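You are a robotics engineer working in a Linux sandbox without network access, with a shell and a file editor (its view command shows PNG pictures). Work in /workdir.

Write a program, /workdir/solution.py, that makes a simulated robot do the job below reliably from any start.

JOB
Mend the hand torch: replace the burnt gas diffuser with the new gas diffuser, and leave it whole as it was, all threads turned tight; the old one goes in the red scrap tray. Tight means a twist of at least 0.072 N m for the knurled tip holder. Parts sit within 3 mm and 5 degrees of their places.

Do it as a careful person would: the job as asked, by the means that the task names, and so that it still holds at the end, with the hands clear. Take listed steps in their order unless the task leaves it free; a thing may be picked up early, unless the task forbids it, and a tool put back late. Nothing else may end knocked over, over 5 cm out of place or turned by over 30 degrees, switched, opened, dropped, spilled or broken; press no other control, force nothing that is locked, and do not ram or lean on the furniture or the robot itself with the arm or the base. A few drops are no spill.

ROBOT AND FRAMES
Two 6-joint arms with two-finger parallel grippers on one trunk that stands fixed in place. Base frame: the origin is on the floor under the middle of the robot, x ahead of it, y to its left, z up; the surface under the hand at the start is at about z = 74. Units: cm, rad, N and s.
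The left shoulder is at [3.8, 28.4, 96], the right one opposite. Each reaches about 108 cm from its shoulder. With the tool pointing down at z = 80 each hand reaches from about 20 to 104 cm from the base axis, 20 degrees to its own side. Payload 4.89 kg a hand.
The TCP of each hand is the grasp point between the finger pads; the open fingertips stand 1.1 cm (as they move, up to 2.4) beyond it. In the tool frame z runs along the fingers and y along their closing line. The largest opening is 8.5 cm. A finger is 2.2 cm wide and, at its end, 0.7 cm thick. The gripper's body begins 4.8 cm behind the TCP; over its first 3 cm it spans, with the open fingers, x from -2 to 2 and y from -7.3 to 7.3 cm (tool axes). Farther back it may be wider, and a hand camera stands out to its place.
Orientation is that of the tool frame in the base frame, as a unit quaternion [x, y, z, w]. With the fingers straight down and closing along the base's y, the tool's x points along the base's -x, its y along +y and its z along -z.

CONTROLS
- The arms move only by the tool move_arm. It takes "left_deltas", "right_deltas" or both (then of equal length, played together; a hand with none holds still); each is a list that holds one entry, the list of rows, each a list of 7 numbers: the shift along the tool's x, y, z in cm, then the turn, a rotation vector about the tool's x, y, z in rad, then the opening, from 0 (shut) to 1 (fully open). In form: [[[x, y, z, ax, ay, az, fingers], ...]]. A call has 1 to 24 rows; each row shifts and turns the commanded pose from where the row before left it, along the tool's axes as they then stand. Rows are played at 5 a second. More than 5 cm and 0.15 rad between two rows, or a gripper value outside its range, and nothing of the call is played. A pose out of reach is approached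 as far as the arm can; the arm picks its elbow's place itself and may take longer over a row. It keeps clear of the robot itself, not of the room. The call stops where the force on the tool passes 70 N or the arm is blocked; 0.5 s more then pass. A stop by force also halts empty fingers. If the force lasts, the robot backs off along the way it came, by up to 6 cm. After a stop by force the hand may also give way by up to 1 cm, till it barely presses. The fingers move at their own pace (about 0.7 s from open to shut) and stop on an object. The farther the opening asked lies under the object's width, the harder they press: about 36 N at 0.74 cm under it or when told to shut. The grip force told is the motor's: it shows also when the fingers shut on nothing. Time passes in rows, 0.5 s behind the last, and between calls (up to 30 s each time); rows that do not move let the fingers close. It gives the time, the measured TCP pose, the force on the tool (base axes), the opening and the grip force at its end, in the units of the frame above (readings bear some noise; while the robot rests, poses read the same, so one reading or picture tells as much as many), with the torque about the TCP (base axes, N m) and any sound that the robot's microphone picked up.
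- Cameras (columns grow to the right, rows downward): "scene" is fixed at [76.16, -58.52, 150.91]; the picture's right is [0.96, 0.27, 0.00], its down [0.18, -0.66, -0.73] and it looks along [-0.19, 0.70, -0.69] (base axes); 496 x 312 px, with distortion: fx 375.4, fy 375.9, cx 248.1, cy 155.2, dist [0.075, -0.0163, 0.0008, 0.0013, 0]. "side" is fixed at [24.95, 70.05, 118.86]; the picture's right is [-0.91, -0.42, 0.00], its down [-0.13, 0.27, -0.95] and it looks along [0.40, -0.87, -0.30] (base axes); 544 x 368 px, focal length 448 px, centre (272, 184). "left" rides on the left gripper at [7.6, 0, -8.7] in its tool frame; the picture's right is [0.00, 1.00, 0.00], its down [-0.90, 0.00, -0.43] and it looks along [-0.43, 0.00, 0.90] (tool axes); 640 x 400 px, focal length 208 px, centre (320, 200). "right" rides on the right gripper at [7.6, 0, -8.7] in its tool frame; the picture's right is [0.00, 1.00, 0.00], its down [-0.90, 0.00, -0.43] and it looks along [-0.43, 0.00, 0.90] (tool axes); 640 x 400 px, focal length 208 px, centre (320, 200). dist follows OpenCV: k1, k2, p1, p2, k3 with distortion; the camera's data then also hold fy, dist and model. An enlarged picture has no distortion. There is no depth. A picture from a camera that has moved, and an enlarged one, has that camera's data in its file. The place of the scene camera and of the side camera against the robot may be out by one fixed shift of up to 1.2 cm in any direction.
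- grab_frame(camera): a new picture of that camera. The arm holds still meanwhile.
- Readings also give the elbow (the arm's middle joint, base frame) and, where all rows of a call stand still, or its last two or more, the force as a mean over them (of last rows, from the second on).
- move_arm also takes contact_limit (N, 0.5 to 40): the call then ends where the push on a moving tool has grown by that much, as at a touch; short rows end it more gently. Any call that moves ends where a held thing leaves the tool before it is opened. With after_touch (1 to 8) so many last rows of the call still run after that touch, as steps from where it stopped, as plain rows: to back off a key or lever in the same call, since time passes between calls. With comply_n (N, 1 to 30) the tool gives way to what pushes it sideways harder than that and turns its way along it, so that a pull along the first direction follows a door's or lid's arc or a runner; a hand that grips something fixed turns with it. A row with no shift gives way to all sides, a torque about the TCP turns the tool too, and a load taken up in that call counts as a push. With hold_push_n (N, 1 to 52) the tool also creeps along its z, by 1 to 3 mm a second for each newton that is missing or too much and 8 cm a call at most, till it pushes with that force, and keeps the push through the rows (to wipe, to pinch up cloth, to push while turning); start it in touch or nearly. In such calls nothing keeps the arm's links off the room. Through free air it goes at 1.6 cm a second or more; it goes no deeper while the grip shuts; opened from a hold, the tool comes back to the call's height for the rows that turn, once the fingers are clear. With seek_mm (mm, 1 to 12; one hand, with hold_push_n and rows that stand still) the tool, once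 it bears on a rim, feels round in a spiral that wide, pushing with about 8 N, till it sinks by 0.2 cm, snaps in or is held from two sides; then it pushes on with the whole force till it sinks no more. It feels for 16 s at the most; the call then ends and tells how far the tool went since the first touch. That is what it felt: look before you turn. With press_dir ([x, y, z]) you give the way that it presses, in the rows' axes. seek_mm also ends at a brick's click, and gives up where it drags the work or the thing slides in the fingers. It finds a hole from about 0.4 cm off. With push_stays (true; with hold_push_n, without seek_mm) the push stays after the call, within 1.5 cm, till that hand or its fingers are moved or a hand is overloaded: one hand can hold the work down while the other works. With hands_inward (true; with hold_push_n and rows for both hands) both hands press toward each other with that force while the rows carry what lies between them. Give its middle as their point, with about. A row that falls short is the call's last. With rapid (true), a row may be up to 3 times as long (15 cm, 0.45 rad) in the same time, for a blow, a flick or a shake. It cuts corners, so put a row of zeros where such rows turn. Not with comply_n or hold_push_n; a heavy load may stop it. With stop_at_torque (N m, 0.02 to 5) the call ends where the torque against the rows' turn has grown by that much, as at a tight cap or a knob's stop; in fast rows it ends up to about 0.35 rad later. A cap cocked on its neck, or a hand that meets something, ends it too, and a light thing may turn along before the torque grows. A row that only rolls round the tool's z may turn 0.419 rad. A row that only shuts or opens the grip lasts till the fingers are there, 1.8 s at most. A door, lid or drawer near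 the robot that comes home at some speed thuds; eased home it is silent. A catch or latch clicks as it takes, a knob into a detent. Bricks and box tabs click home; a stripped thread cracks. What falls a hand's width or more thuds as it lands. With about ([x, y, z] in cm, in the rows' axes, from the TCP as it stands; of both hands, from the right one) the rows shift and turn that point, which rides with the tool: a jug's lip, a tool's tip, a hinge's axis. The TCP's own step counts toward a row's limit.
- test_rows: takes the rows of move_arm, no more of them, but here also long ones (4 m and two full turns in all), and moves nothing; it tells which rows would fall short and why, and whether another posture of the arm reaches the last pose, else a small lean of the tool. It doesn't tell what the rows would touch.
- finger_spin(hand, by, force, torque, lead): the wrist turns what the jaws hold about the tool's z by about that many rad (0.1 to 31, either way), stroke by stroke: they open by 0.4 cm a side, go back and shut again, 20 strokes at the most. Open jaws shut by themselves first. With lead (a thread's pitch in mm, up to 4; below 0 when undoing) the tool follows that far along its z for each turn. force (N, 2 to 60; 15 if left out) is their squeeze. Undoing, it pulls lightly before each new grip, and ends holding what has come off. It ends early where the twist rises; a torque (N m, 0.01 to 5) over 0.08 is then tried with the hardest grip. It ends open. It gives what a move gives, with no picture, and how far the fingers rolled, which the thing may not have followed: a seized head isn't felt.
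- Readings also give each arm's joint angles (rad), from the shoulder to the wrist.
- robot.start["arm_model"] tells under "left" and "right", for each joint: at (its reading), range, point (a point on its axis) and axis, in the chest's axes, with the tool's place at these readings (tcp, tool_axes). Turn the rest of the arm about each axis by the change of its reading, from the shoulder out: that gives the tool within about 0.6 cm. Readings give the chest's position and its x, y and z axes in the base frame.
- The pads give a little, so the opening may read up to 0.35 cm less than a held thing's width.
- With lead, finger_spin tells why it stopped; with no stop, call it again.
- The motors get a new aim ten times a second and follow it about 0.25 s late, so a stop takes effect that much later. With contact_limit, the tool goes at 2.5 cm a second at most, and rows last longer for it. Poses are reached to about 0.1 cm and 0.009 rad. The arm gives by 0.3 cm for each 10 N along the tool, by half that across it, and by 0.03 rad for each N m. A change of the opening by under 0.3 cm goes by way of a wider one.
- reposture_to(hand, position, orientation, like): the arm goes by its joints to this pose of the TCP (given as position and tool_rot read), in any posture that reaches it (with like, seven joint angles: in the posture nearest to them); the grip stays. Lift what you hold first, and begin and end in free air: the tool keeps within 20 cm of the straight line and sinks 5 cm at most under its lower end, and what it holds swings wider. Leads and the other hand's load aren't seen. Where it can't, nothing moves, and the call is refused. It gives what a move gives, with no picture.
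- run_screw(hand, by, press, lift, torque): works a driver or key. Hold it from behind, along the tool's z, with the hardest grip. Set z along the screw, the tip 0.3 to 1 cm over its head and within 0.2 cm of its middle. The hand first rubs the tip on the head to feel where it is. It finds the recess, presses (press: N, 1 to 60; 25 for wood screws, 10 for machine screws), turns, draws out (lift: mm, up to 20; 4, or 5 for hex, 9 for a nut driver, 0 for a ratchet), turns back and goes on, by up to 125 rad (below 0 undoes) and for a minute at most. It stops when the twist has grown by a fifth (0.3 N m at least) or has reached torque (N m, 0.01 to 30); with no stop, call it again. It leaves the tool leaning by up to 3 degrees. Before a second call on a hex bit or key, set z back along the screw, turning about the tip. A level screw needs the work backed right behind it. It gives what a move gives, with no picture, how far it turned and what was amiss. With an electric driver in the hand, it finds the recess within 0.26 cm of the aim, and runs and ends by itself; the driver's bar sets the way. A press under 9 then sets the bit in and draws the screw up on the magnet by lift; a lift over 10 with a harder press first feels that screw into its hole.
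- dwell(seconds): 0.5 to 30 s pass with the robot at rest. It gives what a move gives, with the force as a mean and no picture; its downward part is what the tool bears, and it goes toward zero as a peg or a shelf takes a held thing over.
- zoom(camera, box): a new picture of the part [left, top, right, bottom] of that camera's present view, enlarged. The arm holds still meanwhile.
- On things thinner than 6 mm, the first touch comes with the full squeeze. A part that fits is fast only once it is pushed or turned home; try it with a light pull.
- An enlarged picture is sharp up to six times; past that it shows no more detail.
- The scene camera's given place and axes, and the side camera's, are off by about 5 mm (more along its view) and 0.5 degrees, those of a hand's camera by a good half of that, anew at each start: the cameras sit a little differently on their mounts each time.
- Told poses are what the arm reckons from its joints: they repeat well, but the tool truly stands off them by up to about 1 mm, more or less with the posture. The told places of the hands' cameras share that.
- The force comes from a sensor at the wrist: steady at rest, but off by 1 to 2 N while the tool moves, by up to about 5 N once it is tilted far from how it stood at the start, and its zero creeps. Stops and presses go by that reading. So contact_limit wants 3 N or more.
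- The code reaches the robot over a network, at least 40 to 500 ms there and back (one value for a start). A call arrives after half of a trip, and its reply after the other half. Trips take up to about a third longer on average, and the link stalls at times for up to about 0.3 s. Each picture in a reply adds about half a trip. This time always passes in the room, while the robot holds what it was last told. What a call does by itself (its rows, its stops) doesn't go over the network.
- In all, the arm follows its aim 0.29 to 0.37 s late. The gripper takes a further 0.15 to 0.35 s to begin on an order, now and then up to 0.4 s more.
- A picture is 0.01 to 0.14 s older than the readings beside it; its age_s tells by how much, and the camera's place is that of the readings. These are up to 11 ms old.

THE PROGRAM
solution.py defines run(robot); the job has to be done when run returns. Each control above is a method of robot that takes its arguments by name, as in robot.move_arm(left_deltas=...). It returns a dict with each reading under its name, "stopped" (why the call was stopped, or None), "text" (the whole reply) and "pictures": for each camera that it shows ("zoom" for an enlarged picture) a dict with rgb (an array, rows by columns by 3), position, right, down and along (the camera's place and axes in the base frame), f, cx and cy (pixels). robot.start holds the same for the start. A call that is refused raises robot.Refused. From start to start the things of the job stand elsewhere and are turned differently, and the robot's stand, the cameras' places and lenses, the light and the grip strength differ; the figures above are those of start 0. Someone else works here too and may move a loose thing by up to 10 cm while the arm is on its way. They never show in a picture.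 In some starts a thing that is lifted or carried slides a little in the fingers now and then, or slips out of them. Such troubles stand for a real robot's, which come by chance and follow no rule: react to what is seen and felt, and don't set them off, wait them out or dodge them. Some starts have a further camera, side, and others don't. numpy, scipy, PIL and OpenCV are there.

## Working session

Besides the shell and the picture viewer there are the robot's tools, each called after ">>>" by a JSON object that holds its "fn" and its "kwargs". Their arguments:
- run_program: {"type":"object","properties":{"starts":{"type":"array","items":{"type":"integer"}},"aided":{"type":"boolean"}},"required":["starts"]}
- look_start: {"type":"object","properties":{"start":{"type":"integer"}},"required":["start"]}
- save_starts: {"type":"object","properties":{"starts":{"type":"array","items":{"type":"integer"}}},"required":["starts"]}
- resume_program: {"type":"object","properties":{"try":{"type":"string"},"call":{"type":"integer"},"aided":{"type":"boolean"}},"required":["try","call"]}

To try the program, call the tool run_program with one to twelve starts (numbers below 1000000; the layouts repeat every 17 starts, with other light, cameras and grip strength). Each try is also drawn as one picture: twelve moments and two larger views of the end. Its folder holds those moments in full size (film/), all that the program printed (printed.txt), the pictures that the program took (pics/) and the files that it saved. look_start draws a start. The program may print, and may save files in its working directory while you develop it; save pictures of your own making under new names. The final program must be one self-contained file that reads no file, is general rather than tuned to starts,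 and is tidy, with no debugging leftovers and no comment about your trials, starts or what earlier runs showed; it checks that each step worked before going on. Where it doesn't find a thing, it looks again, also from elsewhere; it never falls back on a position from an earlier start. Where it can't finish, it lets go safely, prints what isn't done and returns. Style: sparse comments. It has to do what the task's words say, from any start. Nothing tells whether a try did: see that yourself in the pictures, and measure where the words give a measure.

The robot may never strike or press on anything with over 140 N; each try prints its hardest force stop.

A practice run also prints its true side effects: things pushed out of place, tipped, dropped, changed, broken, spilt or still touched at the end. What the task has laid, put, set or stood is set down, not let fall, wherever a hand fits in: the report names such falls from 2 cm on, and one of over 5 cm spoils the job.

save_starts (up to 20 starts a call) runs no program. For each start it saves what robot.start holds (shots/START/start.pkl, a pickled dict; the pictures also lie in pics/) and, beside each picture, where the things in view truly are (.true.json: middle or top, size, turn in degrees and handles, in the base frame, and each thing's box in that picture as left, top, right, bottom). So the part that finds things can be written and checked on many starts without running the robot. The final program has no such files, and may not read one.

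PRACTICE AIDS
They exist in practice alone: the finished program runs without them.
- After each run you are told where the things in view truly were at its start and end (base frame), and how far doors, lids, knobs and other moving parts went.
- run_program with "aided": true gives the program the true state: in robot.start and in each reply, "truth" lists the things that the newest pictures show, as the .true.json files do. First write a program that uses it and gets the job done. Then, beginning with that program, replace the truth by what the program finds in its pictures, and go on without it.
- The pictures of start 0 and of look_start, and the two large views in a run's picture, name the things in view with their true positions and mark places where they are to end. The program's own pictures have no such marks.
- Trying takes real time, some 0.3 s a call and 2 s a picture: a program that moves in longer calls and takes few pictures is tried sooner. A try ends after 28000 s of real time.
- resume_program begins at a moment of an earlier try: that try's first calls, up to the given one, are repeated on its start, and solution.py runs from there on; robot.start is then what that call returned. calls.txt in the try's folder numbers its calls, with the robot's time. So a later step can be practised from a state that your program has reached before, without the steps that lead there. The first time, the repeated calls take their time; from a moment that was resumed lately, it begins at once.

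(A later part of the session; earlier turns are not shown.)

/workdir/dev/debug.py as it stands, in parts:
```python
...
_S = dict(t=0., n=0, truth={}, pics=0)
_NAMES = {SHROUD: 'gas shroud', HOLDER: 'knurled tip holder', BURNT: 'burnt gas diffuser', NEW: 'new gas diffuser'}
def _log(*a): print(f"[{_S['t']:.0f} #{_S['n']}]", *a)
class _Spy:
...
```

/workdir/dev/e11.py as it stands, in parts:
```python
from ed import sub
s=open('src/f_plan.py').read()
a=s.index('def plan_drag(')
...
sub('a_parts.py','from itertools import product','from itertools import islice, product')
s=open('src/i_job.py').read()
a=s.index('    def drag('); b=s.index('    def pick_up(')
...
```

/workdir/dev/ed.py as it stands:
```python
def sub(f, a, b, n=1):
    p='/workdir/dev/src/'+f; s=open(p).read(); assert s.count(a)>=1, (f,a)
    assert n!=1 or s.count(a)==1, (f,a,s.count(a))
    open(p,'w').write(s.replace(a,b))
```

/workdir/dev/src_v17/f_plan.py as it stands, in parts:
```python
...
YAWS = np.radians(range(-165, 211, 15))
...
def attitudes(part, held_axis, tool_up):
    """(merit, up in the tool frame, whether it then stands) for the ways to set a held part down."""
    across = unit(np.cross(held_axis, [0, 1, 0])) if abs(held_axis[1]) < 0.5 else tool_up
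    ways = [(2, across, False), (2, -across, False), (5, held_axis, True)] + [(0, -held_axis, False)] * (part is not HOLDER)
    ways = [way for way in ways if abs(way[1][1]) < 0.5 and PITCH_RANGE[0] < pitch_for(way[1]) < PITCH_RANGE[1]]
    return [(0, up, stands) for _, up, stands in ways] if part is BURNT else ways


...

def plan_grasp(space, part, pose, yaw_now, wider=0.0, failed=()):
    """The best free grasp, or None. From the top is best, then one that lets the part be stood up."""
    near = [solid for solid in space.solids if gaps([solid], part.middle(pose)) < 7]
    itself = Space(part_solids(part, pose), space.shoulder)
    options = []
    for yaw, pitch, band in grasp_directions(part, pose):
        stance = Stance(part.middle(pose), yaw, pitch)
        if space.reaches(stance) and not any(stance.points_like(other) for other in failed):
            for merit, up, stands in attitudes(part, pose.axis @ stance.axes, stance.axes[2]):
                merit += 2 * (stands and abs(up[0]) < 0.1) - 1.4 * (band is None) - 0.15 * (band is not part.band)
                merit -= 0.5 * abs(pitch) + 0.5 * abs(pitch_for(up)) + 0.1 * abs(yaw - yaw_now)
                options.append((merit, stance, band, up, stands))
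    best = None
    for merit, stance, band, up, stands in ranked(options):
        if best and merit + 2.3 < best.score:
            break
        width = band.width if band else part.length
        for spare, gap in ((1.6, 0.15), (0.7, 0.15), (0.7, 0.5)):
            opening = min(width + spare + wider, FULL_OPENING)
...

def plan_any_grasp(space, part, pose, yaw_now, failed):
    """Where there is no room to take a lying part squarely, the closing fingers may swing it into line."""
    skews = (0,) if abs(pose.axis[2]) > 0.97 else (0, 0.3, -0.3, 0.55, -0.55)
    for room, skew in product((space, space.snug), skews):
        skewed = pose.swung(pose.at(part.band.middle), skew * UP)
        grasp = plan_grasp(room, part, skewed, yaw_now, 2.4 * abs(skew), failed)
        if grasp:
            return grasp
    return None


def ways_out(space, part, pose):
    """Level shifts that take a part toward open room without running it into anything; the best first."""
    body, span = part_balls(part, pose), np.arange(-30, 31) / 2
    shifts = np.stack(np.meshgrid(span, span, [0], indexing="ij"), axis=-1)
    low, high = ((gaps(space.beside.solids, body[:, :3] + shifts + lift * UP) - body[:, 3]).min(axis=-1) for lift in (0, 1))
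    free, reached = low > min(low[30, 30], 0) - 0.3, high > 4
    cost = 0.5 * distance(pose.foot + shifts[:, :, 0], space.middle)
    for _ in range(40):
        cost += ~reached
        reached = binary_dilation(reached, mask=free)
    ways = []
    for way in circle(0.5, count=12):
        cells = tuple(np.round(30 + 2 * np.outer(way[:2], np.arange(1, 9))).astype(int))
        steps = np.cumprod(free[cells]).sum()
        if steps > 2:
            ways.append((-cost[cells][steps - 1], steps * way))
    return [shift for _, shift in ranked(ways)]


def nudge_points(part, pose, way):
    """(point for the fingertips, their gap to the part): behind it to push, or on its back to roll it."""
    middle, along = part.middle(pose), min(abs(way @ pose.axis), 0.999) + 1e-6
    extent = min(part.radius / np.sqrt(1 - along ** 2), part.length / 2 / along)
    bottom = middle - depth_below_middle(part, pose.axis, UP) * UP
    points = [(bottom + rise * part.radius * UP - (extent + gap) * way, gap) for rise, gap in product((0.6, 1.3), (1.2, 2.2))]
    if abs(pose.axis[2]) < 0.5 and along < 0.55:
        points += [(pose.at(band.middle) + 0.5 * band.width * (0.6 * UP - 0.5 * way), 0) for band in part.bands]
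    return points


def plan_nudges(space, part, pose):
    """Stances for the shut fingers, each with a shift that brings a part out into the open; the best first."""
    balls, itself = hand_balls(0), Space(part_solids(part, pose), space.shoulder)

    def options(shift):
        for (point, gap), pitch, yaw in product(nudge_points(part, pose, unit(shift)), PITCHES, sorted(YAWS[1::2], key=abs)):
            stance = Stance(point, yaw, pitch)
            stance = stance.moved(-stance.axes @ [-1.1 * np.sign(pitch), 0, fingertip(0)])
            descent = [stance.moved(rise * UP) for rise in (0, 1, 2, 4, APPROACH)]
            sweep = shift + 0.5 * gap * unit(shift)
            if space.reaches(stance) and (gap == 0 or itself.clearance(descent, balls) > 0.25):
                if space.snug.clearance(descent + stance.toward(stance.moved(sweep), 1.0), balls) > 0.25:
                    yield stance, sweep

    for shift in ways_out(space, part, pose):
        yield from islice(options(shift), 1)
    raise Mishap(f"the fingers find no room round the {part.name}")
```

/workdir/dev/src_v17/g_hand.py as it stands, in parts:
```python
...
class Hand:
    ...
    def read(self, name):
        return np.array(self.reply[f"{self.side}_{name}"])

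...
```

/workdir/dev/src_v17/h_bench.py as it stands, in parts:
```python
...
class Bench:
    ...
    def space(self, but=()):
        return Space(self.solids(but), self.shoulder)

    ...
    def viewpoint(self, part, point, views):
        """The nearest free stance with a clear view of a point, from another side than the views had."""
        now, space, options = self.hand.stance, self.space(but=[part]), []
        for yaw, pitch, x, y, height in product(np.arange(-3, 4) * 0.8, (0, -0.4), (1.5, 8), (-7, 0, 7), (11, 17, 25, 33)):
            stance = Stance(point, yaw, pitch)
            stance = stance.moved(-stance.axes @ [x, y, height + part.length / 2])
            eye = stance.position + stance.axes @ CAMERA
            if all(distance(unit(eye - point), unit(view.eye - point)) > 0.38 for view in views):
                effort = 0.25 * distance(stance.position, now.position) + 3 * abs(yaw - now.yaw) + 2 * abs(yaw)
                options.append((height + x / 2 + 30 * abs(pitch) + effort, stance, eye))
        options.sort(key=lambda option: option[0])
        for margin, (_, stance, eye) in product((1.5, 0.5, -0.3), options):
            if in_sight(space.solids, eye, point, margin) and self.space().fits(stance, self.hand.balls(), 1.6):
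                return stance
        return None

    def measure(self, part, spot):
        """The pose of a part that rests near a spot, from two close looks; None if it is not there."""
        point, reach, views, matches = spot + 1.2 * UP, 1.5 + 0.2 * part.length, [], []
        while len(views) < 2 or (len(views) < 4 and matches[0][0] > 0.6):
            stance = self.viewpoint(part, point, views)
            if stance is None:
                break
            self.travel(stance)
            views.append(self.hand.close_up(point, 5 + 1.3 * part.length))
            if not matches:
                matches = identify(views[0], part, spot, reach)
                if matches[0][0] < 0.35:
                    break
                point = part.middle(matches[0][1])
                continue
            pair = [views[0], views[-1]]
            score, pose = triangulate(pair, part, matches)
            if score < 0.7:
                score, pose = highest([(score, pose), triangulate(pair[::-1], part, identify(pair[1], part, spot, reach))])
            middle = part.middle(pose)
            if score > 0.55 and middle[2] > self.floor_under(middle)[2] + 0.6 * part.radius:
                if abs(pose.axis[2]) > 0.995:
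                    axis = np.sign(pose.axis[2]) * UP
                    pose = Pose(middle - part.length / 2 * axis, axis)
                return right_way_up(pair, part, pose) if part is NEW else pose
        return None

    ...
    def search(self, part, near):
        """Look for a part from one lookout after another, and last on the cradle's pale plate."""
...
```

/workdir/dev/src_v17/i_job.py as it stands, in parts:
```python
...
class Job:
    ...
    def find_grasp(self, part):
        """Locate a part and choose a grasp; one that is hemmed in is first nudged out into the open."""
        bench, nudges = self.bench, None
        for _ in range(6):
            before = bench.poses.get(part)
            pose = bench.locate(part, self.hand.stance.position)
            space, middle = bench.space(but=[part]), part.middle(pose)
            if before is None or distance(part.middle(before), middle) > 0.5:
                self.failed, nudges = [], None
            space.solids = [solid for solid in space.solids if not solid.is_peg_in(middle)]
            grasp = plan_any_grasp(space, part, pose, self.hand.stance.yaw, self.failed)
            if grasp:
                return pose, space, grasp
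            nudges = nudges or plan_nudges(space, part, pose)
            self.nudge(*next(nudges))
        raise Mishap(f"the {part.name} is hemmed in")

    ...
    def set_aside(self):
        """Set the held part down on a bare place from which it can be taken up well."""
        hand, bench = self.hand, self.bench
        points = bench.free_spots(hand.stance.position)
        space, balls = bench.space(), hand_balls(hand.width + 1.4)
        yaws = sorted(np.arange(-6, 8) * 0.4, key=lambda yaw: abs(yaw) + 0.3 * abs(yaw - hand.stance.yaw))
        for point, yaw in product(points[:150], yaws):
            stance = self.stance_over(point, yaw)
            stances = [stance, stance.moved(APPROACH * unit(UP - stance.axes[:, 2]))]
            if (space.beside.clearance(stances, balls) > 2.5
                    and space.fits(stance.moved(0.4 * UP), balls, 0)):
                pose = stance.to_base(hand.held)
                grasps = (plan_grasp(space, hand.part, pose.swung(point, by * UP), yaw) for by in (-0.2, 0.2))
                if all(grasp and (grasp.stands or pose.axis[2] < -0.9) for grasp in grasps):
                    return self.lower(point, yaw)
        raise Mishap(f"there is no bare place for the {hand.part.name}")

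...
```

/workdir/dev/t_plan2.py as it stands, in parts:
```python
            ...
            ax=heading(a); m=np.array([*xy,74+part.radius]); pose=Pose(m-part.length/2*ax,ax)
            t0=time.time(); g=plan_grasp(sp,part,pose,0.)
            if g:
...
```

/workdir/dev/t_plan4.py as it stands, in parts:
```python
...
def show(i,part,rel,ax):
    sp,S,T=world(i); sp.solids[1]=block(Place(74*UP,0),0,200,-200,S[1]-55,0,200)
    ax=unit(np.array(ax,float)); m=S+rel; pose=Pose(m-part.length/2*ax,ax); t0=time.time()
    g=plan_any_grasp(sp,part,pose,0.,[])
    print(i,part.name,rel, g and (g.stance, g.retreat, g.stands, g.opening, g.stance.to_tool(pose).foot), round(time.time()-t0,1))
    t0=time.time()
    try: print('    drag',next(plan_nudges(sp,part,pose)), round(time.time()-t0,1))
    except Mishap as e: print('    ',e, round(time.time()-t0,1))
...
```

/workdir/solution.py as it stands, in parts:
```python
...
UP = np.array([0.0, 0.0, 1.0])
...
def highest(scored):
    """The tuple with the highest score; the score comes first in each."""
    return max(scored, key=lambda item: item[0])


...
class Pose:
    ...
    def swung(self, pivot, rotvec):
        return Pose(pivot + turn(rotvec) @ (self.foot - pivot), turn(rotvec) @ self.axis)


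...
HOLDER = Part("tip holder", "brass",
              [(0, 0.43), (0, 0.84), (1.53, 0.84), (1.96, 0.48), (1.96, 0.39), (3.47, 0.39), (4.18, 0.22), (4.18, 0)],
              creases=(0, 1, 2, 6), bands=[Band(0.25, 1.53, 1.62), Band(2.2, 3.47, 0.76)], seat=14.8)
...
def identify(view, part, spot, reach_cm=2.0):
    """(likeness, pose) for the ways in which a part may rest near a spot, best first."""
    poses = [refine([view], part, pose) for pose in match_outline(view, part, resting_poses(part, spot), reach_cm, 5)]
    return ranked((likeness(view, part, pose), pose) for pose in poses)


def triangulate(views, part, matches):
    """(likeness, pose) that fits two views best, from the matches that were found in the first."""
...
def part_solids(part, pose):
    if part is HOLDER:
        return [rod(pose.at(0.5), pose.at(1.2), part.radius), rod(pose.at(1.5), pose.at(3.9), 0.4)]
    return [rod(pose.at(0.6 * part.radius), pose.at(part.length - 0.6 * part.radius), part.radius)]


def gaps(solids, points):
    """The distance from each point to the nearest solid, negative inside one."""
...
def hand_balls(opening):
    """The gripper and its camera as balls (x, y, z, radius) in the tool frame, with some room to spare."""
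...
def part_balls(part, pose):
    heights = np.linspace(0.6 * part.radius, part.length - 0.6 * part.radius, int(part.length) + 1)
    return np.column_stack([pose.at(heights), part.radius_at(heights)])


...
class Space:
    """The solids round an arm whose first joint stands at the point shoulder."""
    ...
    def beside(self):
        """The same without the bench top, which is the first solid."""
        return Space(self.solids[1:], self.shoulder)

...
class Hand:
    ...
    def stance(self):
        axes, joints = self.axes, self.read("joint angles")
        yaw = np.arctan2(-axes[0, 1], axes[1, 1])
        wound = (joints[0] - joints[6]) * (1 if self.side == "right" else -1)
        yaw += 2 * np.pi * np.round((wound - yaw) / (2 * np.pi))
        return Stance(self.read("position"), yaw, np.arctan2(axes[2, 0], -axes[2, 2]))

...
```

```bash
cd /workdir; awk '/#137\]/,/#215\]/' runs/032_start103/printed.txt | grep -v "identify\|look" | cut -c1-220; echo ======; awk '/#44\]/,/#275\]/' runs/032_start111/printed.txt | grep -v "identify\|look\|confirm" | cut -c1-220
```

```text
[350 #137]      move_arm {} p [ 63.99 -30.11  98.81] F [-0.3 -0.6 -0.5] M [ 0.1  -0.04 -0.01] o 0.79 stopped in row 7 (right hand): the held thing left the tool ['heard: thud'] {}
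Trouble: the tip holder slipped out of the fingers.
[365 #145]  grip tip holder False 0.79 1.5 at [60.43 -5.05 91.46] -0.0 0.0 held 
[379 #154]  triangulate tip holder 0.71 [ 61.75 -27.55  74.79] [-0.31  0.95  0.01] truth (array([ 61.8, -27.4,  74.8]), 89)
[379 #154] located tip holder [ 61.75 -27.55  74.79] [-0.31  0.95  0.01]
[390 #161]  grip tip holder True 1.65 25.0 at [ 62.12 -28.69  76.63] -1.25 0.0 held [-0.89  0.    1.84]
[392 #163]  lower at [ 54.   -34.    74.01] -0.4
[397 #165]  held tip holder 0.78 prior 0.42 truth (array([ 54. , -34. ,  78.4]), 90) seen [ 53.89 -34.03  78.37] shift [ 0.11 -0.08  0.  ] axis [ 1. -0. -0.] was [ 1. -0. -0.]
[401 #167]      move_arm {'contact_limit': 5.0} p [ 55.23 -34.54  76.61] F [-0.1 -0.7  0.6] M [ 0.13 -0.07  0.  ] o 1.65 stopped in row 8 (right hand): touch [] {}
[401 #167]  release ('tip holder', array([ 55.96, -34.83,  74.77]), array([-0.92,  0.39, -0.  ])) F [-0.1 -0.7  0.6]
[408 #173]  triangulate tip holder 0.76 [ 53.98 -34.14  74.83] [-0.92  0.38 -0.01] truth (array([ 54.1, -34. ,  74.8]), 89)
[408 #173] located tip holder [ 53.98 -34.14  74.83] [-0.92  0.38 -0.01]
[420 #181]  grip tip holder True 0.79 35.3 at [ 52.06 -33.28  76.59] -0.39 -0.79 held [-1.72 -0.01  4.2 ]
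[422 #183]  lower at [ 52.   -34.    74.01] 0.0
[428 #185]  held tip holder 0.41 prior 0.33 truth (array([ 52. , -34. ,  79.6]), 1) seen [ 52.   -34.05  79.68] shift [ 0.11 -0.01  0.  ] axis [ 0.71  0.   -0.7 ] was [ 0.71  0.   -0.7 ]
[433 #186]      move_arm {'contact_limit': 5.0} p [ 53.9  -34.04  79.06] F [-2.5  0.6 -0.4] M [-0.03 -0.24  0.05] o 0.0 stopped in row 13 (right hand): touch [] {}
Trouble: the tip holder slipped out of the fingers.
[454 #198]  grip tip holder False 0.77 2.2 at [60.46 -5.02 91.36] 0.0 0.01 held 
[467 #207]  triangulate tip holder 0.72 [ 48.44 -33.48  74.83] [-0.98 -0.2   0.05] truth (array([ 48.5, -33.3,  74.8]), 89)
[467 #207] located tip holder [ 48.44 -33.48  74.83] [-0.98 -0.2   0.05]
[473 #211]  grip tip holder True 1.65 27.8 at [ 49.87 -33.22  76.59] 0.19 0.0 held [-0.64  0.02  1.85]
[475 #213]  lower at [ 44.   -34.    74.01] -1.2
[482 #215]  held tip holder 0.72 prior 0.44 truth (array([ 44.1, -34.1,  78.3]), 93) seen [ 44.05 -34.07  78.32] shift [-0.06 -0.06  0.  ] axis [ 1.   -0.01 -0.04] was [ 1.   -0.01 -0.04]
======
[81 #44]      move_arm {} p [ 60.39  -0.14 100.32] F [0.3 0.4 0.1] M [-0.05  0.02  0.01] o 2.21 stopped in row 6 (right hand): the held thing left the tool [] {}
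Trouble: the gas shroud slipped out of the fingers.
[104 #58]      move_arm {} p [60.5  -0.11 90.43] F [2.9 2.4 0. ] M [-0.01 -0.04  0.01] o 2.75  ['heard: snap'] {}
[104 #58]  grip gas shroud True 2.75 36.1 at [60.5  -0.11 90.43] -0.01 0.0 held [0.05 0.02 5.22]
[106 #59]      move_arm {'contact_limit': 30} p [60.44 -0.13 91.52] F [ 0.7  0.6 -1.1] M [-0.02  0.02 -0.01] o 2.75  ['heard: pop'] {}
[108 #61]  lower at [ 62.   -12.    74.01] 0.0
[114 #63]  held gas shroud 0.77 prior 0.28 truth (array([ 62.2, -12. ,  82.8]), 0) seen [ 62.14 -12.15  82.79] shift [-0.07 -0.07  0.  ] axis [ 0.   -0.01 -1.  ] was [ 0.   -0.01 -1.  ]
[120 #65]      move_arm {'contact_limit': 5.0} p [ 61.99 -11.96  79.2 ] F [0.8 0.2 0.5] M [-0.06  0.04  0.02] o 2.75 stopped in row 7 (right hand): touch [] {}
[120 #65]  release ('gas shroud', array([ 62.04, -11.93,  73.98]), array([-0.01, -0.01,  1.  ])) F [0.8 0.2 0.5]
[123 #67] STEP <lambda>
[140 #77]  grip tip holder True 1.63 27.4 at [60.46 -0.12 91.44] 0.0 0.01 held [ 0.01 -0.    2.63]
[208 #78]      finger_spin {'hand': 'right', 'force': 20, 'by': -31, 'lead': -1.25} p [60.49 -0.12 91.69] F [0.  0.4 0.1] M [-0.06 -0.02  0.01] o 2.52  [] {'fingers rolled': -15.708, 'strokes': 6}
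[267 #79]      finger_spin {'hand': 'right', 'force': 20, 'by': -31, 'lead': -1.25} p [60.57 -0.13 92.48] F [ 0.2  0.2 -0.5] M [-0.02  0.02  0.  ] o 1.63 it has come off its thread and is still held [] {'fingers rolled':
[268 #80]  grip tip holder True 1.63 36.8 at [60.57 -0.13 92.48] 3.14 -0.0 held [ 0.01 -0.02  2.63]
[272 #83]  lower at [72.   14.   74.01] -0.8
[285 #86]  held tip holder 0.82 prior 0.35 truth (array([71.9, 14.1, 79. ]), 2) seen [71.99 13.87 78.88] shift [-0.07 -0.07  0.73] axis [ 0.02 -0.01 -1.  ] was [ 0.01  0.01 -1.  ]
[290 #88]      move_arm {'contact_limit': 5.0} p [71.97 14.06 77.25] F [ 0.3 -0.3  1.3] M [0.02 0.01 0.01] o 1.56 stopped in row 8 (right hand): touch [] {}
[290 #88]  release ('tip holder', array([72.02, 14.04, 73.89]), array([-0.01, -0.  ,  1.  ])) F [ 0.3 -0.3  1.3]
[293 #90] STEP scrap
[311 #99]  grip burnt gas diffuser True 1.97 36.8 at [60.38 -0.13 89.61] -0.0 -0.0 held [-0.05  0.01  2.8 ]
[318 #103]  lower at [48.55 11.9  74.41] 0.0
[321 #105]  held burnt gas diffuser 0.78 prior 0.48 truth (array([48.6, 11.9, 78.2]), 0) seen [48.58 11.78 78.12] shift [-0.04 -0.06 -0.  ] axis [-0.   -0.01 -1.  ] was [-0.   -0.01 -1.  ]
[326 #107]      move_arm {'contact_limit': 5.0} p [48.46 11.96 77.13] F [0.2 0.4 0.7] M [-0.03 -0.01  0.01] o 1.97 stopped in row 8 (right hand): touch [] {}
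[326 #107]  release ('burnt gas diffuser', array([48.55, 11.96, 74.33]), array([ 0., -0.,  1.])) F [0.2 0.4 0.7]
[335 #115]  triangulate burnt gas diffuser 0.88 [48.51 11.9  75.34] [-0.  0.  1.] truth (array([48.5, 12. , 75.4]), 0)
[335 #115] located burnt gas diffuser [48.51 11.9  75.34] [0. 0. 1.]
[335 #115] STEP fit_diffuser
[344 #119]  triangulate new gas diffuser 0.92 [ 47.98 -23.23  74.91] [-0.  0.  1.] truth (array([ 48.1, -23.1,  75. ]), 0)
[344 #119] located new gas diffuser [ 47.98 -23.23  74.91] [0. 0. 1.]
[357 #127]  grip new gas diffuser True 1.97 37.1 at [ 48.   -23.28  76.62] -0.0 0.01 held [ 0.01 -0.    2.71]
[365 #131]  held new gas diffuser 0.77 prior 0.52 truth (array([60.4,  0. , 92.6]), 0) seen [60.39 -0.22 92.49] shift [-0.04 -0.09 -0.  ] axis [ 0.01  0.   -1.  ] was [ 0.01  0.   -1.  ]
[375 #136]  release ('new gas diffuser', array([60.49, -0.2 , 86.68]), array([-0.,  0.,  1.])) F [-0.4 -0.2  4. ]
[383 #143] STEP fit_holder
[390 #147]  triangulate tip holder 0.73 [71.89 14.02 76.13] [-0. -0.  1.] truth (array([71.9, 14.2, 76.1]), 0)
[390 #147] located tip holder [71.89 14.02 76.13] [0. 0. 1.]
[400 #152]  grip tip holder True 1.56 25.9 at [71.89 14.04 76.78] -0.79 0.0 held [-0.01 -0.    2.74]
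Trouble: the tip holder slipped out of the fingers.
[424 #165]  grip tip holder False 0.75 2.5 at [60.43 -0.13 91.45] 0.0 0.0 held 
[437 #174]  triangulate tip holder 0.68 [69.62 11.67 74.73] [-0.73 -0.67 -0.16] truth (array([69.7, 11.9, 74.7]), 101)
[437 #174]  triangulate tip holder 0.68 [69.62 11.67 74.73] [-0.73 -0.67 -0.16] truth (array([69.7, 11.9, 74.7]), 101)
[437 #174] located tip holder [69.62 11.67 74.73] [-0.73 -0.67 -0.16]
[449 #179]  grip tip holder True 1.63 29.8 at [70.52 12.48 76.74] 0.75 0.2 held [-1.17 -0.01  1.48]
[451 #181]  lower at [ 58.   -28.    74.01] 0.0
[460 #182]      move_arm {} p [ 59.31 -27.94  87.29] F [ 0.7  0.1 -1.4] M [-0.02  0.19  0.01] o 0.71 stopped in row 19 (right hand): the held thing left the tool ['heard: thud'] {}
Trouble: the tip holder slipped out of the fingers.
[483 #194]  grip tip holder False 0.85 0.8 at [60.42 -0.2  91.39] -0.0 0.0 held 
[496 #203]  triangulate tip holder 0.74 [ 56.52 -21.99  74.7 ] [ 0.95  0.22 -0.2 ] truth (array([ 56.6, -21.8,  74.7]), 101)
[496 #203] located tip holder [ 56.52 -21.99  74.7 ] [ 0.95  0.22 -0.2 ]
[504 #208]  grip tip holder True 1.63 30.2 at [ 55.48 -22.26  76.77] 0.23 0.0 held [0.97 0.   1.66]
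[506 #210]  lower at [ 56.   -28.    74.01] 2.8
[515 #212]  held tip holder 0.75 prior 0.45 truth (array([ 56. , -27.9,  78.4]), 90) seen [ 55.89 -28.03  78.41] shift [-0.16  0.04  0.  ] axis [-0.98 -0.    0.2 ] was [-0.98 -0.    0.2 ]
[520 #214]      move_arm {'contact_limit': 5.0} p [ 57.52 -28.53  76.58] F [ 0.1 -0.2  0.6] M [0.03 0.04 0.01] o 1.6 stopped in row 7 (right hand): touch [] {}
[520 #214]  release ('tip holder', array([ 57.97, -28.69,  74.79]), array([-0.94,  0.34, -0.  ])) F [ 0.1 -0.2  0.6]
[530 #220]  triangulate tip holder 0.69 [ 55.91 -28.06  74.7 ] [-0.94  0.34  0.03] truth (array([ 56.1, -27.9,  74.8]), 90)
[530 #220]  triangulate tip holder 0.73 [ 55.91 -28.04  74.7 ] [-0.94  0.33  0.02] truth (array([ 56.1, -27.9,  74.8]), 90)
[530 #220] located tip holder [ 55.91 -28.04  74.7 ] [-0.94  0.33  0.02]
[544 #227]  grip tip holder True 0.82 36.6 at [ 54.14 -27.43  76.68] -0.34 -0.79 held [-1.35  0.01  4.24]
[546 #228]      move_arm {} p [ 54.11 -27.42  82.73] F [ 0.3 -0.5  2.1] M [0.21 0.06 0.04] o 0.0 stopped in row 6 (right hand): the held thing left the tool [] {}
Trouble: the tip holder slipped out of the fingers.
[566 #237]  grip tip holder False 0.85 0.3 at [60.47 -0.15 91.42] 0.0 0.01 held 
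[579 #246]  triangulate tip holder 0.81 [ 54.75 -27.77  76.07] [-0.  0.  1.] truth (array([ 54.9, -27.6,  76.1]), 0)
[579 #246] located tip holder [ 54.75 -27.77  76.07] [0. 0. 1.]
[591 #253]  grip tip holder True 1.63 25.2 at [ 54.7  -27.84  76.64] 0.79 -0.01 held [-0.07  0.01  2.66]
[597 #255]      move_arm {} p [ 60.    -2.44 102.48] F [ 0.2 -0.2  0.2] M [ 0.07  0.01 -0.01] o 0.85 stopped in row 17 (right hand): the held thing left the tool ['heard: thud'] {}
Trouble: the tip holder slipped out of the fingers.
[616 #268]  grip tip holder False 0.85 0.9 at [60.41 -0.17 91.37] 0.0 0.0 held 
```

```bash
cd /workdir; python3 - <<'E'
import glob,re,collections
st=collections.defaultdict(lambda:[0,0])
for d in sorted(glob.glob('runs/0[1-3]*')):
    try: L=open(d+'/printed.txt').read().split('\n')
    except: continue
    slipstart=any('slipped' in l for l in L)
    cur=None
    for l in L:
        m=re.search(r'grip (.*) True ([\d.]+) ([\d.]+) at \[(.*?)\] (\S+) (\S+)',l)
        if m:
            kind=(m[1], 'thin' if float(m[2])<1 else 'end' if (m[1]=='tip holder' and float(m[2])>3) or float(m[2])>7 else 'norm', 'pitched' if abs(float(m[6]))>.3 else 'straight')
            cur=kind; st[(slipstart,)+kind][0]+=1
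        if 'slipped' in l and cur: st[(slipstart,)+cur][1]+=1; print(d,cur) if cur[1]!='norm' else 0; cur=None
for k in sorted(st): print(k,st[k])
E
```

```text
runs/017_start10 ('tip holder', 'end', 'pitched')
runs/017_start10 ('tip holder', 'end', 'pitched')
runs/032_start103 ('tip holder', 'thin', 'pitched')
runs/032_start111 ('tip holder', 'thin', 'pitched')
(False, 'burnt gas diffuser', 'norm', 'straight') [14, 0]
(False, 'gas shroud', 'end', 'straight') [1, 0]
(False, 'gas shroud', 'norm', 'pitched') [12, 0]
(False, 'gas shroud', 'norm', 'straight') [58, 0]
(False, 'new gas diffuser', 'norm', 'pitched') [9, 0]
(False, 'new gas diffuser', 'norm', 'straight') [36, 0]
(False, 'tip holder', 'norm', 'straight') [89, 0]
(False, 'tip holder', 'thin', 'pitched') [8, 0]
(False, 'tip holder', 'thin', 'straight') [6, 0]
(True, 'burnt gas diffuser', 'norm', 'straight') [14, 1]
(True, 'gas shroud', 'norm', 'pitched') [3, 1]
(True, 'gas shroud', 'norm', 'straight') [40, 8]
(True, 'new gas diffuser', 'norm', 'pitched') [9, 1]
(True, 'new gas diffuser', 'norm', 'straight') [20, 1]
(True, 'tip holder', 'end', 'pitched') [2, 2]
(True, 'tip holder', 'end', 'straight') [1, 0]
(True, 'tip holder', 'norm', 'pitched') [4, 2]
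(True, 'tip holder', 'norm', 'straight') [89, 10]
(True, 'tip holder', 'thin', 'pitched') [13, 2]
(True, 'tip holder', 'thin', 'straight') [1, 0]
```

```bash
cd /workdir; grep -n -A4 -B2 "grip tip holder True [34]" runs/0*/printed.txt | grep -v identify | cut -c1-250
```

```text
runs/017_start10/printed.txt-57-[362 #136]  triangulate tip holder 0.73 [ 69.09 -27.83  74.76] [-0.26 -0.95 -0.18] truth (array([ 69. , -27.8,  74.7]), 101)
runs/017_start10/printed.txt-58-[362 #136] located tip holder [ 69.09 -27.83  74.76] [-0.26 -0.95 -0.18]
runs/017_start10/printed.txt:59:[371 #141]  grip tip holder True 4.29 27.5 at [ 68.91 -27.79  76.56] -0.27 0.0 held [-0.18  2.06  1.43]
runs/017_start10/printed.txt-60-[373 #143]   look {'cradle': (65.6, -5.0, 90), 'tray': (53.8, 7.0, 270), 'peg plate': (55.0, -14.0, 90), 'leaflet': (71.6, -13.4, -2)}
runs/017_start10/printed.txt-61-[373 #143]  lower at [ 60.   -34.    74.12] -1.6
runs/017_start10/printed.txt-62-[379 #145]  held tip holder 0.78 prior 0.56 truth (array([ 60. , -34. ,  78.8]), 100) seen [ 60.05 -33.98  78.82] shift [0.05 0.01 0.  ] axis [-0.   -0.98  0.18] was [-0.   -0.98  0.18]
runs/017_start10/printed.txt-63-[386 #148]      move_arm {'contact_limit': 5.0} p [ 59.97 -33.9   76.54] F [ 0.  -0.5  1.5] M [ 0.1  -0.01  0.02] o 4.29 stopped in row 3 (right hand): touch [] {}
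--
runs/017_start10/printed.txt-159-[746 #365]  triangulate tip holder 0.69 [60.61 -6.86 74.82] [ 0.21 -0.98  0.01] truth (array([60.5, -6.8, 74.8]), 90)
runs/017_start10/printed.txt-160-[746 #365] located tip holder [60.61 -6.86 74.82] [ 0.21 -0.98  0.01]
runs/017_start10/printed.txt:161:[765 #372]  grip tip holder True 4.32 27.5 at [60.1  -6.76 76.78] -0.08 -0.4 held [0.6  2.09 1.9 ]
runs/017_start10/printed.txt-162-[767 #373]      move_arm {} p [60.14 -6.94 82.64] F [ 0.3 -0.2 -0.3] M [0.04 0.01 0.  ] o 3.35 stopped in row 6 (right hand): the held thing left the tool [] {}
runs/017_start10/printed.txt-163-Trouble: the tip holder slipped out of the fingers.
runs/017_start10/printed.txt-164-[790 #387]  grip tip holder False 0.76 1.4 at [65.55 -5.02 91.95] 0.01 0.0 held 
runs/017_start10/printed.txt-165-[795 #391]   look {'cradle': (65.6, -5.0, 90), 'tray': (53.8, 7.0, 270), 'peg plate': (55.0, -14.0, 90), 'leaflet': (71.6, -13.4, -2)}
--
runs/017_start10/printed.txt-168-[804 #396]  triangulate tip holder 0.71 [60.84 -7.09 74.86] [ 0.17 -0.98  0.01] truth (array([60.8, -7.1, 74.8]), 89)
runs/017_start10/printed.txt-169-[804 #396] located tip holder [60.84 -7.09 74.86] [ 0.17 -0.98  0.01]
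runs/017_start10/printed.txt:170:[821 #404]  grip tip holder True 4.21 32.4 at [61.02 -7.09 76.94] 0.17 -0.4 held [0.99 2.09 1.86]
runs/017_start10/printed.txt-171-[823 #406]   look {'cradle': (65.6, -5.0, 90), 'tray': (53.8, 7.0, 270), 'peg plate': (55.0, -14.0, 90), 'leaflet': (71.6, -13.4, -2)}
runs/017_start10/printed.txt-172-[823 #406]  lower at [ 54.   -30.    74.12] 2.4
runs/017_start10/printed.txt-173-[834 #408]  held tip holder 0.75 prior 0.5 truth (array([ 54.1, -30. ,  78.3]), 91) seen [ 54.18 -29.99  78.27] shift [ 0.09 -0.02  0.  ] axis [-0.01 -1.   -0.01] was [-0.01 -1.   -0.01]
runs/017_start10/printed.txt-174-[837 #409]      move_arm {} p [ 53.79 -29.82  78.25] F [ 0.6 -0.2  0.2] M [0.05 0.11 0.02] o 3.4 stopped in row 2 (right hand): the held thing left the tool [] {}
```

```bash
cd /workdir/dev; grep -n "yaw_now" src/*.py; python3 - <<'E'
from ed import sub
sub('f_plan.py','def plan_grasp(space, part, pose, yaw_now, wider=0.0, failed=()):','def plan_grasp(space, part, pose, wider=0.0, failed=()):')
sub('f_plan.py','0.1 * abs(yaw - yaw_now)','0.15 * abs(yaw)')
sub('f_plan.py','def plan_any_grasp(space, part, pose, yaw_now, failed):','def plan_any_grasp(space, part, pose, failed):')
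sub('f_plan.py','plan_grasp(room, part, skewed, yaw_now, 2.4','plan_grasp(room, part, skewed, 2.4')
sub('i_job.py','plan_any_grasp(space, part, pose, self.hand.stance.yaw, self.failed)','plan_any_grasp(space, part, pose, self.failed)')
sub('i_job.py','pose.swung(point, by * UP), yaw) for','pose.swung(point, by * UP)) for')
s=open('debug.py').read()
s=s.replace('''def _log(*a): print(f"[{_S['t']:.0f} #{_S['n']}]", *a)''','''import builtins as _b
def _log(*a):
    with open('log.txt', 'a') as f: _b.print(f"[{_S['t']:.0f} #{_S['n']}]", *a, file=f)
def print(*a): _b.print(f"[{_S['t']:.0f}]", *a); _log(*a)''')
open('debug.py','w').write(s)
E
sed -i 's/plan_any_grasp(sp,part,pose,0.,\[\])/plan_any_grasp(sp,part,pose,[])/' t_plan4.py; sed -i 's/plan_grasp(sp,part,pose,0.)/plan_grasp(sp,part,pose)/' t_plan2.py
./build.sh; awk 'length>120{print FILENAME": "FNR": "length}' src/*.py; python3 -m pyflakes ../solution.py 2>&1 | head; python3 -m pycodestyle --max-line-length=120 ../solution.py 2>&1 | head -20
```

```text
src/f_plan.py:86:def plan_grasp(space, part, pose, yaw_now, wider=0.0, failed=()):
src/f_plan.py:96:                merit -= 0.5 * abs(pitch) + 0.5 * abs(pitch_for(up)) + 0.1 * abs(yaw - yaw_now)
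src/f_plan.py:119:def plan_any_grasp(space, part, pose, yaw_now, failed):
src/f_plan.py:124:        grasp = plan_grasp(room, part, skewed, yaw_now, 2.4 * abs(skew), failed)
1658 ../solution.py
src/f_plan.py: 72: 124
src/f_plan.py: 134: 124
src/f_plan.py: 154: 126
src/f_plan.py: 165: 125
src/h_bench.py: 138: 123
src/h_bench.py: 169: 123
python3.13: No module named pyflakes
python3.13: No module named pycodestyle
```

```bash
cd /workdir/dev; python3 - <<'E'
from ed import sub
sub('f_plan.py','''    ways = [(2, across, False), (2, -across, False), (5, held_axis, True)] + [(0, -held_axis, False)] * (part is not HOLDER)
''','''    ways = [(2, across, False), (2, -across, False), (5, held_axis, True)]
    if part is not HOLDER:
        ways.append((0, -held_axis, False))
''')
sub('f_plan.py','''    body, span = part_balls(part, pose), np.arange(-30, 31) / 2
    shifts = np.stack(np.meshgrid(span, span, [0], indexing="ij"), axis=-1)
    low, high = ((gaps(space.beside.solids, body[:, :3] + shifts + lift * UP) - body[:, 3]).min(axis=-1) for lift in (0, 1))
''','''    body, things, span = part_balls(part, pose), space.beside.solids, np.arange(-30, 31) / 2
    shifts = np.stack(np.meshgrid(span, span, [0], indexing="ij"), axis=-1)
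    low, high = ((gaps(things, body[:, :3] + shifts + lift * UP) - body[:, 3]).min(axis=-1) for lift in (0, 1))
''')
sub('f_plan.py','''    points = [(bottom + rise * part.radius * UP - (extent + gap) * way, gap) for rise, gap in product((0.6, 1.3), (1.2, 2.2))]
''','''    points = [(bottom + rise * part.radius * UP - (extent + gap) * way, gap)
              for rise, gap in product((0.6, 1.3), (1.2, 2.2))]
''')
sub('f_plan.py','''    balls, itself = hand_balls(0), Space(part_solids(part, pose), space.shoulder)
''','''    balls, itself, yaws = hand_balls(0), Space(part_solids(part, pose), space.shoulder), sorted(YAWS[1::2], key=abs)
''')
sub('f_plan.py','PITCHES, sorted(YAWS[1::2], key=abs)):','PITCHES, yaws):')
sub('h_bench.py','''        for yaw, pitch, x, y, height in product(np.arange(-3, 4) * 0.8, (0, -0.4), (1.5, 8), (-7, 0, 7), (11, 17, 25, 33)):
''','''        offsets = product((1.5, 8), (-7, 0, 7), (11, 17, 25, 33))
        for yaw, pitch, (x, y, height) in product(np.arange(-3, 4) * 0.8, (0, -0.4), offsets):
''')
sub('h_bench.py','''                score, pose = highest([(score, pose), triangulate(pair[::-1], part, identify(pair[1], part, spot, reach))])
''','''                matches_later = identify(pair[1], part, spot, reach)
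                score, pose = highest([(score, pose), triangulate(pair[::-1], part, matches_later)])
''')
E
./build.sh; awk 'length>120{print FILENAME": "FNR": "length}' src/*.py
python3 - <<'E'
import ast,re,collections
src=open('/workdir/solution.py').read()
t=ast.parse(src)
names=set()
for n in ast.walk(t):
    if isinstance(n,(ast.FunctionDef,ast.ClassDef)): names.add(n.name)
    if isinstance(n,(ast.Import,ast.ImportFrom)):
        for a in n.names: names.add(a.asname or a.name)
    if isinstance(n,ast.Name) and isinstance(n.ctx,ast.Store): names.add(n.id)
    if isinstance(n,ast.Attribute) and isinstance(n.ctx,ast.Store): names.add(n.attr)
for n in sorted(names):
    if len(re.findall(r'\b'+n+r'\b',src))<2: print('unused',n)
E
./build.sh debug.py
```

```text
1663 ../solution.py
unused __post_init__
1727 ../solution.py
```

>>> {"fn": "run_program", "kwargs": {"starts": [112,113,114,115,116,117,118,119,120,121,122,123]}}

```text
start 112: the program ran to its end; ended at 897 s after 376 calls; force stops 0; side effects: none; picture: runs/033_start112/film.png
truly, at the start (base frame, cm): new gas diffuser middle [45.0, -0.8, 75.0], turned -167.0 degrees; gas shroud middle [65.5, -5.0, 89.2], turned -90.0 degrees; red scrap tray top [53.7, 7.0, 74.4], turned -90.0 degrees; leaflet middle [80.7, -13.9, 87.3], turned -91.0 degrees; scrap tray middle [53.7, 7.0, 75.2], turned -90.0 degrees
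truly, at the end (base frame, cm): new gas diffuser middle [65.5, -5.0, 87.8], turned -166.0 degrees; gas shroud middle [65.5, -5.0, 89.2], turned -112.0 degrees; burnt gas diffuser middle [53.8, 7.0, 75.4], turned -90.0 degrees; red scrap tray top [53.7, 7.0, 74.4], turned -90.0 degrees; leaflet middle [80.7, -13.9, 87.3], turned -91.0 degrees
[372] Trouble: the tip holder slipped out of the fingers.
[420] Trouble: the tip holder slipped out of the fingers.
[517] Trouble: the tip holder slipped out of the fingers.
[573] Trouble: the tip holder slipped out of the fingers.
[893] The torch is mended.

start 113: the program ran to its end; ended at 580 s after 198 calls; force stops 0; side effects: none; picture: runs/033_start113/film.png
truly, at the start (base frame, cm): new gas diffuser middle [60.0, -15.8, 75.0], turned 90.0 degrees; gas shroud middle [75.5, 0.0, 89.2], turned -90.0 degrees; red scrap tray top [63.7, 12.0, 74.4], turned -90.0 degrees; scrap tray middle [63.7, 12.0, 75.2], turned -90.0 degrees
truly, at the end (base frame, cm): new gas diffuser middle [75.5, 0.1, 87.8], turned 90.0 degrees; gas shroud middle [75.5, 0.0, 89.2], turned -83.0 degrees; burnt gas diffuser middle [63.5, 12.0, 75.4], turned -103.0 degrees; red scrap tray top [63.7, 12.0, 74.4], turned -90.0 degrees
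[575] The torch is mended.

start 114: the program ran to its end; ended at 638 s after 193 calls; force stops 0; side effects: none; picture: runs/033_start114/film.png
truly, at the start (base frame, cm): new gas diffuser middle [76.9, -7.2, 75.0], turned 116.0 degrees; gas shroud middle [75.5, 0.0, 89.2], turned -90.0 degrees; red scrap tray top [63.7, 12.0, 74.4], turned -90.0 degrees
truly, at the end (base frame, cm): new gas diffuser middle [75.5, 0.0, 87.8], turned 57.0 degrees; gas shroud middle [75.5, 0.0, 89.2], turned -90.0 degrees; burnt gas diffuser middle [63.5, 12.0, 75.4], turned -90.0 degrees; red scrap tray top [63.7, 12.0, 74.4], turned -90.0 degrees
[632] The torch is mended.

start 115: the program ran to its end; ended at 576 s after 204 calls; force stops 0; side effects: none; picture: runs/033_start115/film.png
truly, at the start (base frame, cm): new gas diffuser middle [54.0, -11.5, 75.8], turned 93.0 degrees; gas shroud middle [65.5, -5.0, 89.2], turned -90.0 degrees; red scrap tray top [53.7, 7.0, 74.4], turned -90.0 degrees; scrap tray middle [53.7, 7.0, 75.2], turned -90.0 degrees
truly, at the end (base frame, cm): new gas diffuser middle [65.5, -5.1, 87.8], turned 138.0 degrees; gas shroud middle [65.5, -5.0, 89.2], turned -90.0 degrees; burnt gas diffuser middle [53.4, 6.9, 75.4], turned -90.0 degrees; red scrap tray top [53.7, 7.0, 74.4], turned -90.0 degrees
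[572] The torch is mended.

start 116: the program ran to its end; ended at 594 s after 194 calls; force stops 0; side effects: none; picture: runs/033_start116/film.png
truly, at the start (base frame, cm): new gas diffuser middle [69.7, -6.4, 75.0], turned 33.0 degrees; gas shroud middle [60.5, -5.0, 89.2], turned -90.0 degrees; red scrap tray top [48.7, 7.0, 74.4], turned -90.0 degrees; scrap tray middle [48.7, 7.0, 75.2], turned -90.0 degrees
truly, at the end (base frame, cm): new gas diffuser middle [60.5, -5.1, 87.8], turned 3.0 degrees; gas shroud middle [60.5, -5.0, 89.2], turned -96.0 degrees; burnt gas diffuser middle [48.3, 6.9, 75.4], turned -90.0 degrees; red scrap tray top [48.7, 7.0, 74.4], turned -90.0 degrees
[589] The torch is mended.

start 117: the program ran to its end; ended at 594 s after 199 calls; force stops 0; side effects: none; picture: runs/033_start117/film.png
truly, at the start (base frame, cm): new gas diffuser middle [48.3, -38.0, 75.0], turned 174.0 degrees; gas shroud middle [65.5, -10.0, 89.2], turned -90.0 degrees; red scrap tray top [53.7, 2.0, 74.4], turned -90.0 degrees; scrap tray middle [53.7, 2.0, 75.2], turned -90.0 degrees
truly, at the end (base frame, cm): new gas diffuser middle [65.5, -10.0, 87.8], turned 173.0 degrees; gas shroud middle [65.5, -10.0, 89.2], turned -90.0 degrees; burnt gas diffuser middle [53.5, 2.0, 75.4], turned -90.0 degrees; red scrap tray top [53.7, 2.0, 74.4], turned -90.0 degrees; scrap tray middle [53.7, 2.0, 75.2], turned -90.0 degrees
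[590] The torch is mended.

start 118: the program ran to its end; ended at 595 s after 197 calls; force stops 0; side effects: none; picture: runs/033_start118/film.png
truly, at the start (base frame, cm): new gas diffuser middle [39.4, -14.0, 75.0], turned -146.0 degrees; gas shroud middle [60.5, 0.0, 89.2], turned -90.0 degrees; red scrap tray top [48.7, 12.0, 74.4], turned -90.0 degrees; scrap tray middle [48.7, 12.0, 75.2], turned -90.0 degrees
truly, at the end (base frame, cm): new gas diffuser middle [60.5, 0.0, 87.8], turned -146.0 degrees; gas shroud middle [60.5, 0.0, 89.2], turned -90.0 degrees; burnt gas diffuser middle [48.7, 11.9, 75.4], turned -90.0 degrees; red scrap tray top [48.7, 12.0, 74.4], turned -90.0 degrees
[591] The torch is mended.

start 119: the program ran to its end; ended at 621 s after 199 calls; force stops 0; side effects: none; picture: runs/033_start119/film.png
truly, at the start (base frame, cm): new gas diffuser middle [63.3, -9.4, 75.0], turned -172.0 degrees; gas shroud middle [65.5, 0.0, 89.2], turned -90.0 degrees; red scrap tray top [53.7, 12.0, 74.4], turned -90.0 degrees; scrap tray middle [53.7, 12.0, 75.2], turned -90.0 degrees
truly, at the end (base frame, cm): new gas diffuser middle [65.4, 0.0, 87.8], turned 172.0 degrees; gas shroud middle [65.5, 0.0, 89.2], turned -89.0 degrees; burnt gas diffuser middle [53.5, 12.2, 75.4], turned -90.0 degrees; red scrap tray top [53.7, 12.0, 74.4], turned -90.0 degrees
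[616] The torch is mended.

start 120: the program ran to its end; ended at 608 s after 194 calls; force stops 0; side effects: none; picture: runs/033_start120/film.png
truly, at the start (base frame, cm): new gas diffuser middle [65.5, -0.9, 75.0], turned 8.0 degrees; gas shroud middle [60.5, -5.0, 89.2], turned -90.0 degrees; red scrap tray top [48.7, 7.0, 74.4], turned -90.0 degrees; scrap tray middle [48.7, 7.0, 75.2], turned -90.0 degrees
truly, at the end (base frame, cm): new gas diffuser middle [60.5, -4.9, 87.8], turned 9.0 degrees; gas shroud middle [60.5, -5.0, 89.2], turned -89.0 degrees; burnt gas diffuser middle [48.5, 7.0, 75.4], turned -78.0 degrees; red scrap tray top [48.7, 7.0, 74.4], turned -90.0 degrees
[604] The torch is mended.

start 121: the program ran to its end; ended at 614 s after 234 calls; force stops 0; side effects: none; picture: runs/033_start121/film.png
truly, at the start (base frame, cm): new gas diffuser middle [65.0, -10.9, 75.0], turned -100.0 degrees; gas shroud middle [70.5, -5.0, 89.2], turned -90.0 degrees; red scrap tray top [58.7, 7.0, 74.4], turned -90.0 degrees; scrap tray middle [58.7, 7.0, 75.2], turned -90.0 degrees
truly, at the end (base frame, cm): new gas diffuser middle [70.5, -5.0, 87.8], turned -114.0 degrees; gas shroud middle [70.5, -5.0, 89.2], turned -52.0 degrees; burnt gas diffuser middle [58.4, 7.0, 75.4], turned -89.0 degrees; red scrap tray top [58.7, 7.0, 74.4], turned -90.0 degrees
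[80] Trouble: the gas shroud slipped out of the fingers.
[610] The torch is mended.

start 122: the program ran to its end; ended at 614 s after 217 calls; force stops 0; side effects: none; picture: runs/033_start122/film.png
truly, at the start (base frame, cm): new gas diffuser middle [71.6, -10.8, 74.9], turned -179.0 degrees; gas shroud middle [70.5, -5.0, 89.2], turned -90.0 degrees; red scrap tray top [58.7, 7.0, 74.4], turned -90.0 degrees
truly, at the end (base frame, cm): new gas diffuser middle [70.5, -5.0, 87.8], turned 65.0 degrees; gas shroud middle [70.5, -5.0, 89.2], turned -90.0 degrees; burnt gas diffuser middle [58.5, 7.0, 75.4], turned -90.0 degrees; red scrap tray top [58.7, 7.0, 74.4], turned -90.0 degrees
[609] The torch is mended.

start 123: the program ran to its end; ended at 581 s after 191 calls; force stops 0; side effects: none; picture: runs/033_start123/film.png
truly, at the start (base frame, cm): new gas diffuser middle [57.5, -6.1, 75.0], turned -170.0 degrees; gas shroud middle [60.5, 0.0, 89.2], turned -90.0 degrees; red scrap tray top [41.5, -12.7, 74.4], turned 91.0 degrees
truly, at the end (base frame, cm): new gas diffuser middle [60.6, 0.0, 87.8], turned 159.0 degrees; gas shroud middle [60.5, 0.0, 89.2], turned -90.0 degrees; burnt gas diffuser middle [41.5, -12.8, 75.4], turned -90.0 degrees; red scrap tray top [41.5, -12.7, 74.4], turned 91.0 degrees; scrap tray middle [41.5, -12.7, 75.2], turned 91.0 degrees
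[578] The torch is mended.
```

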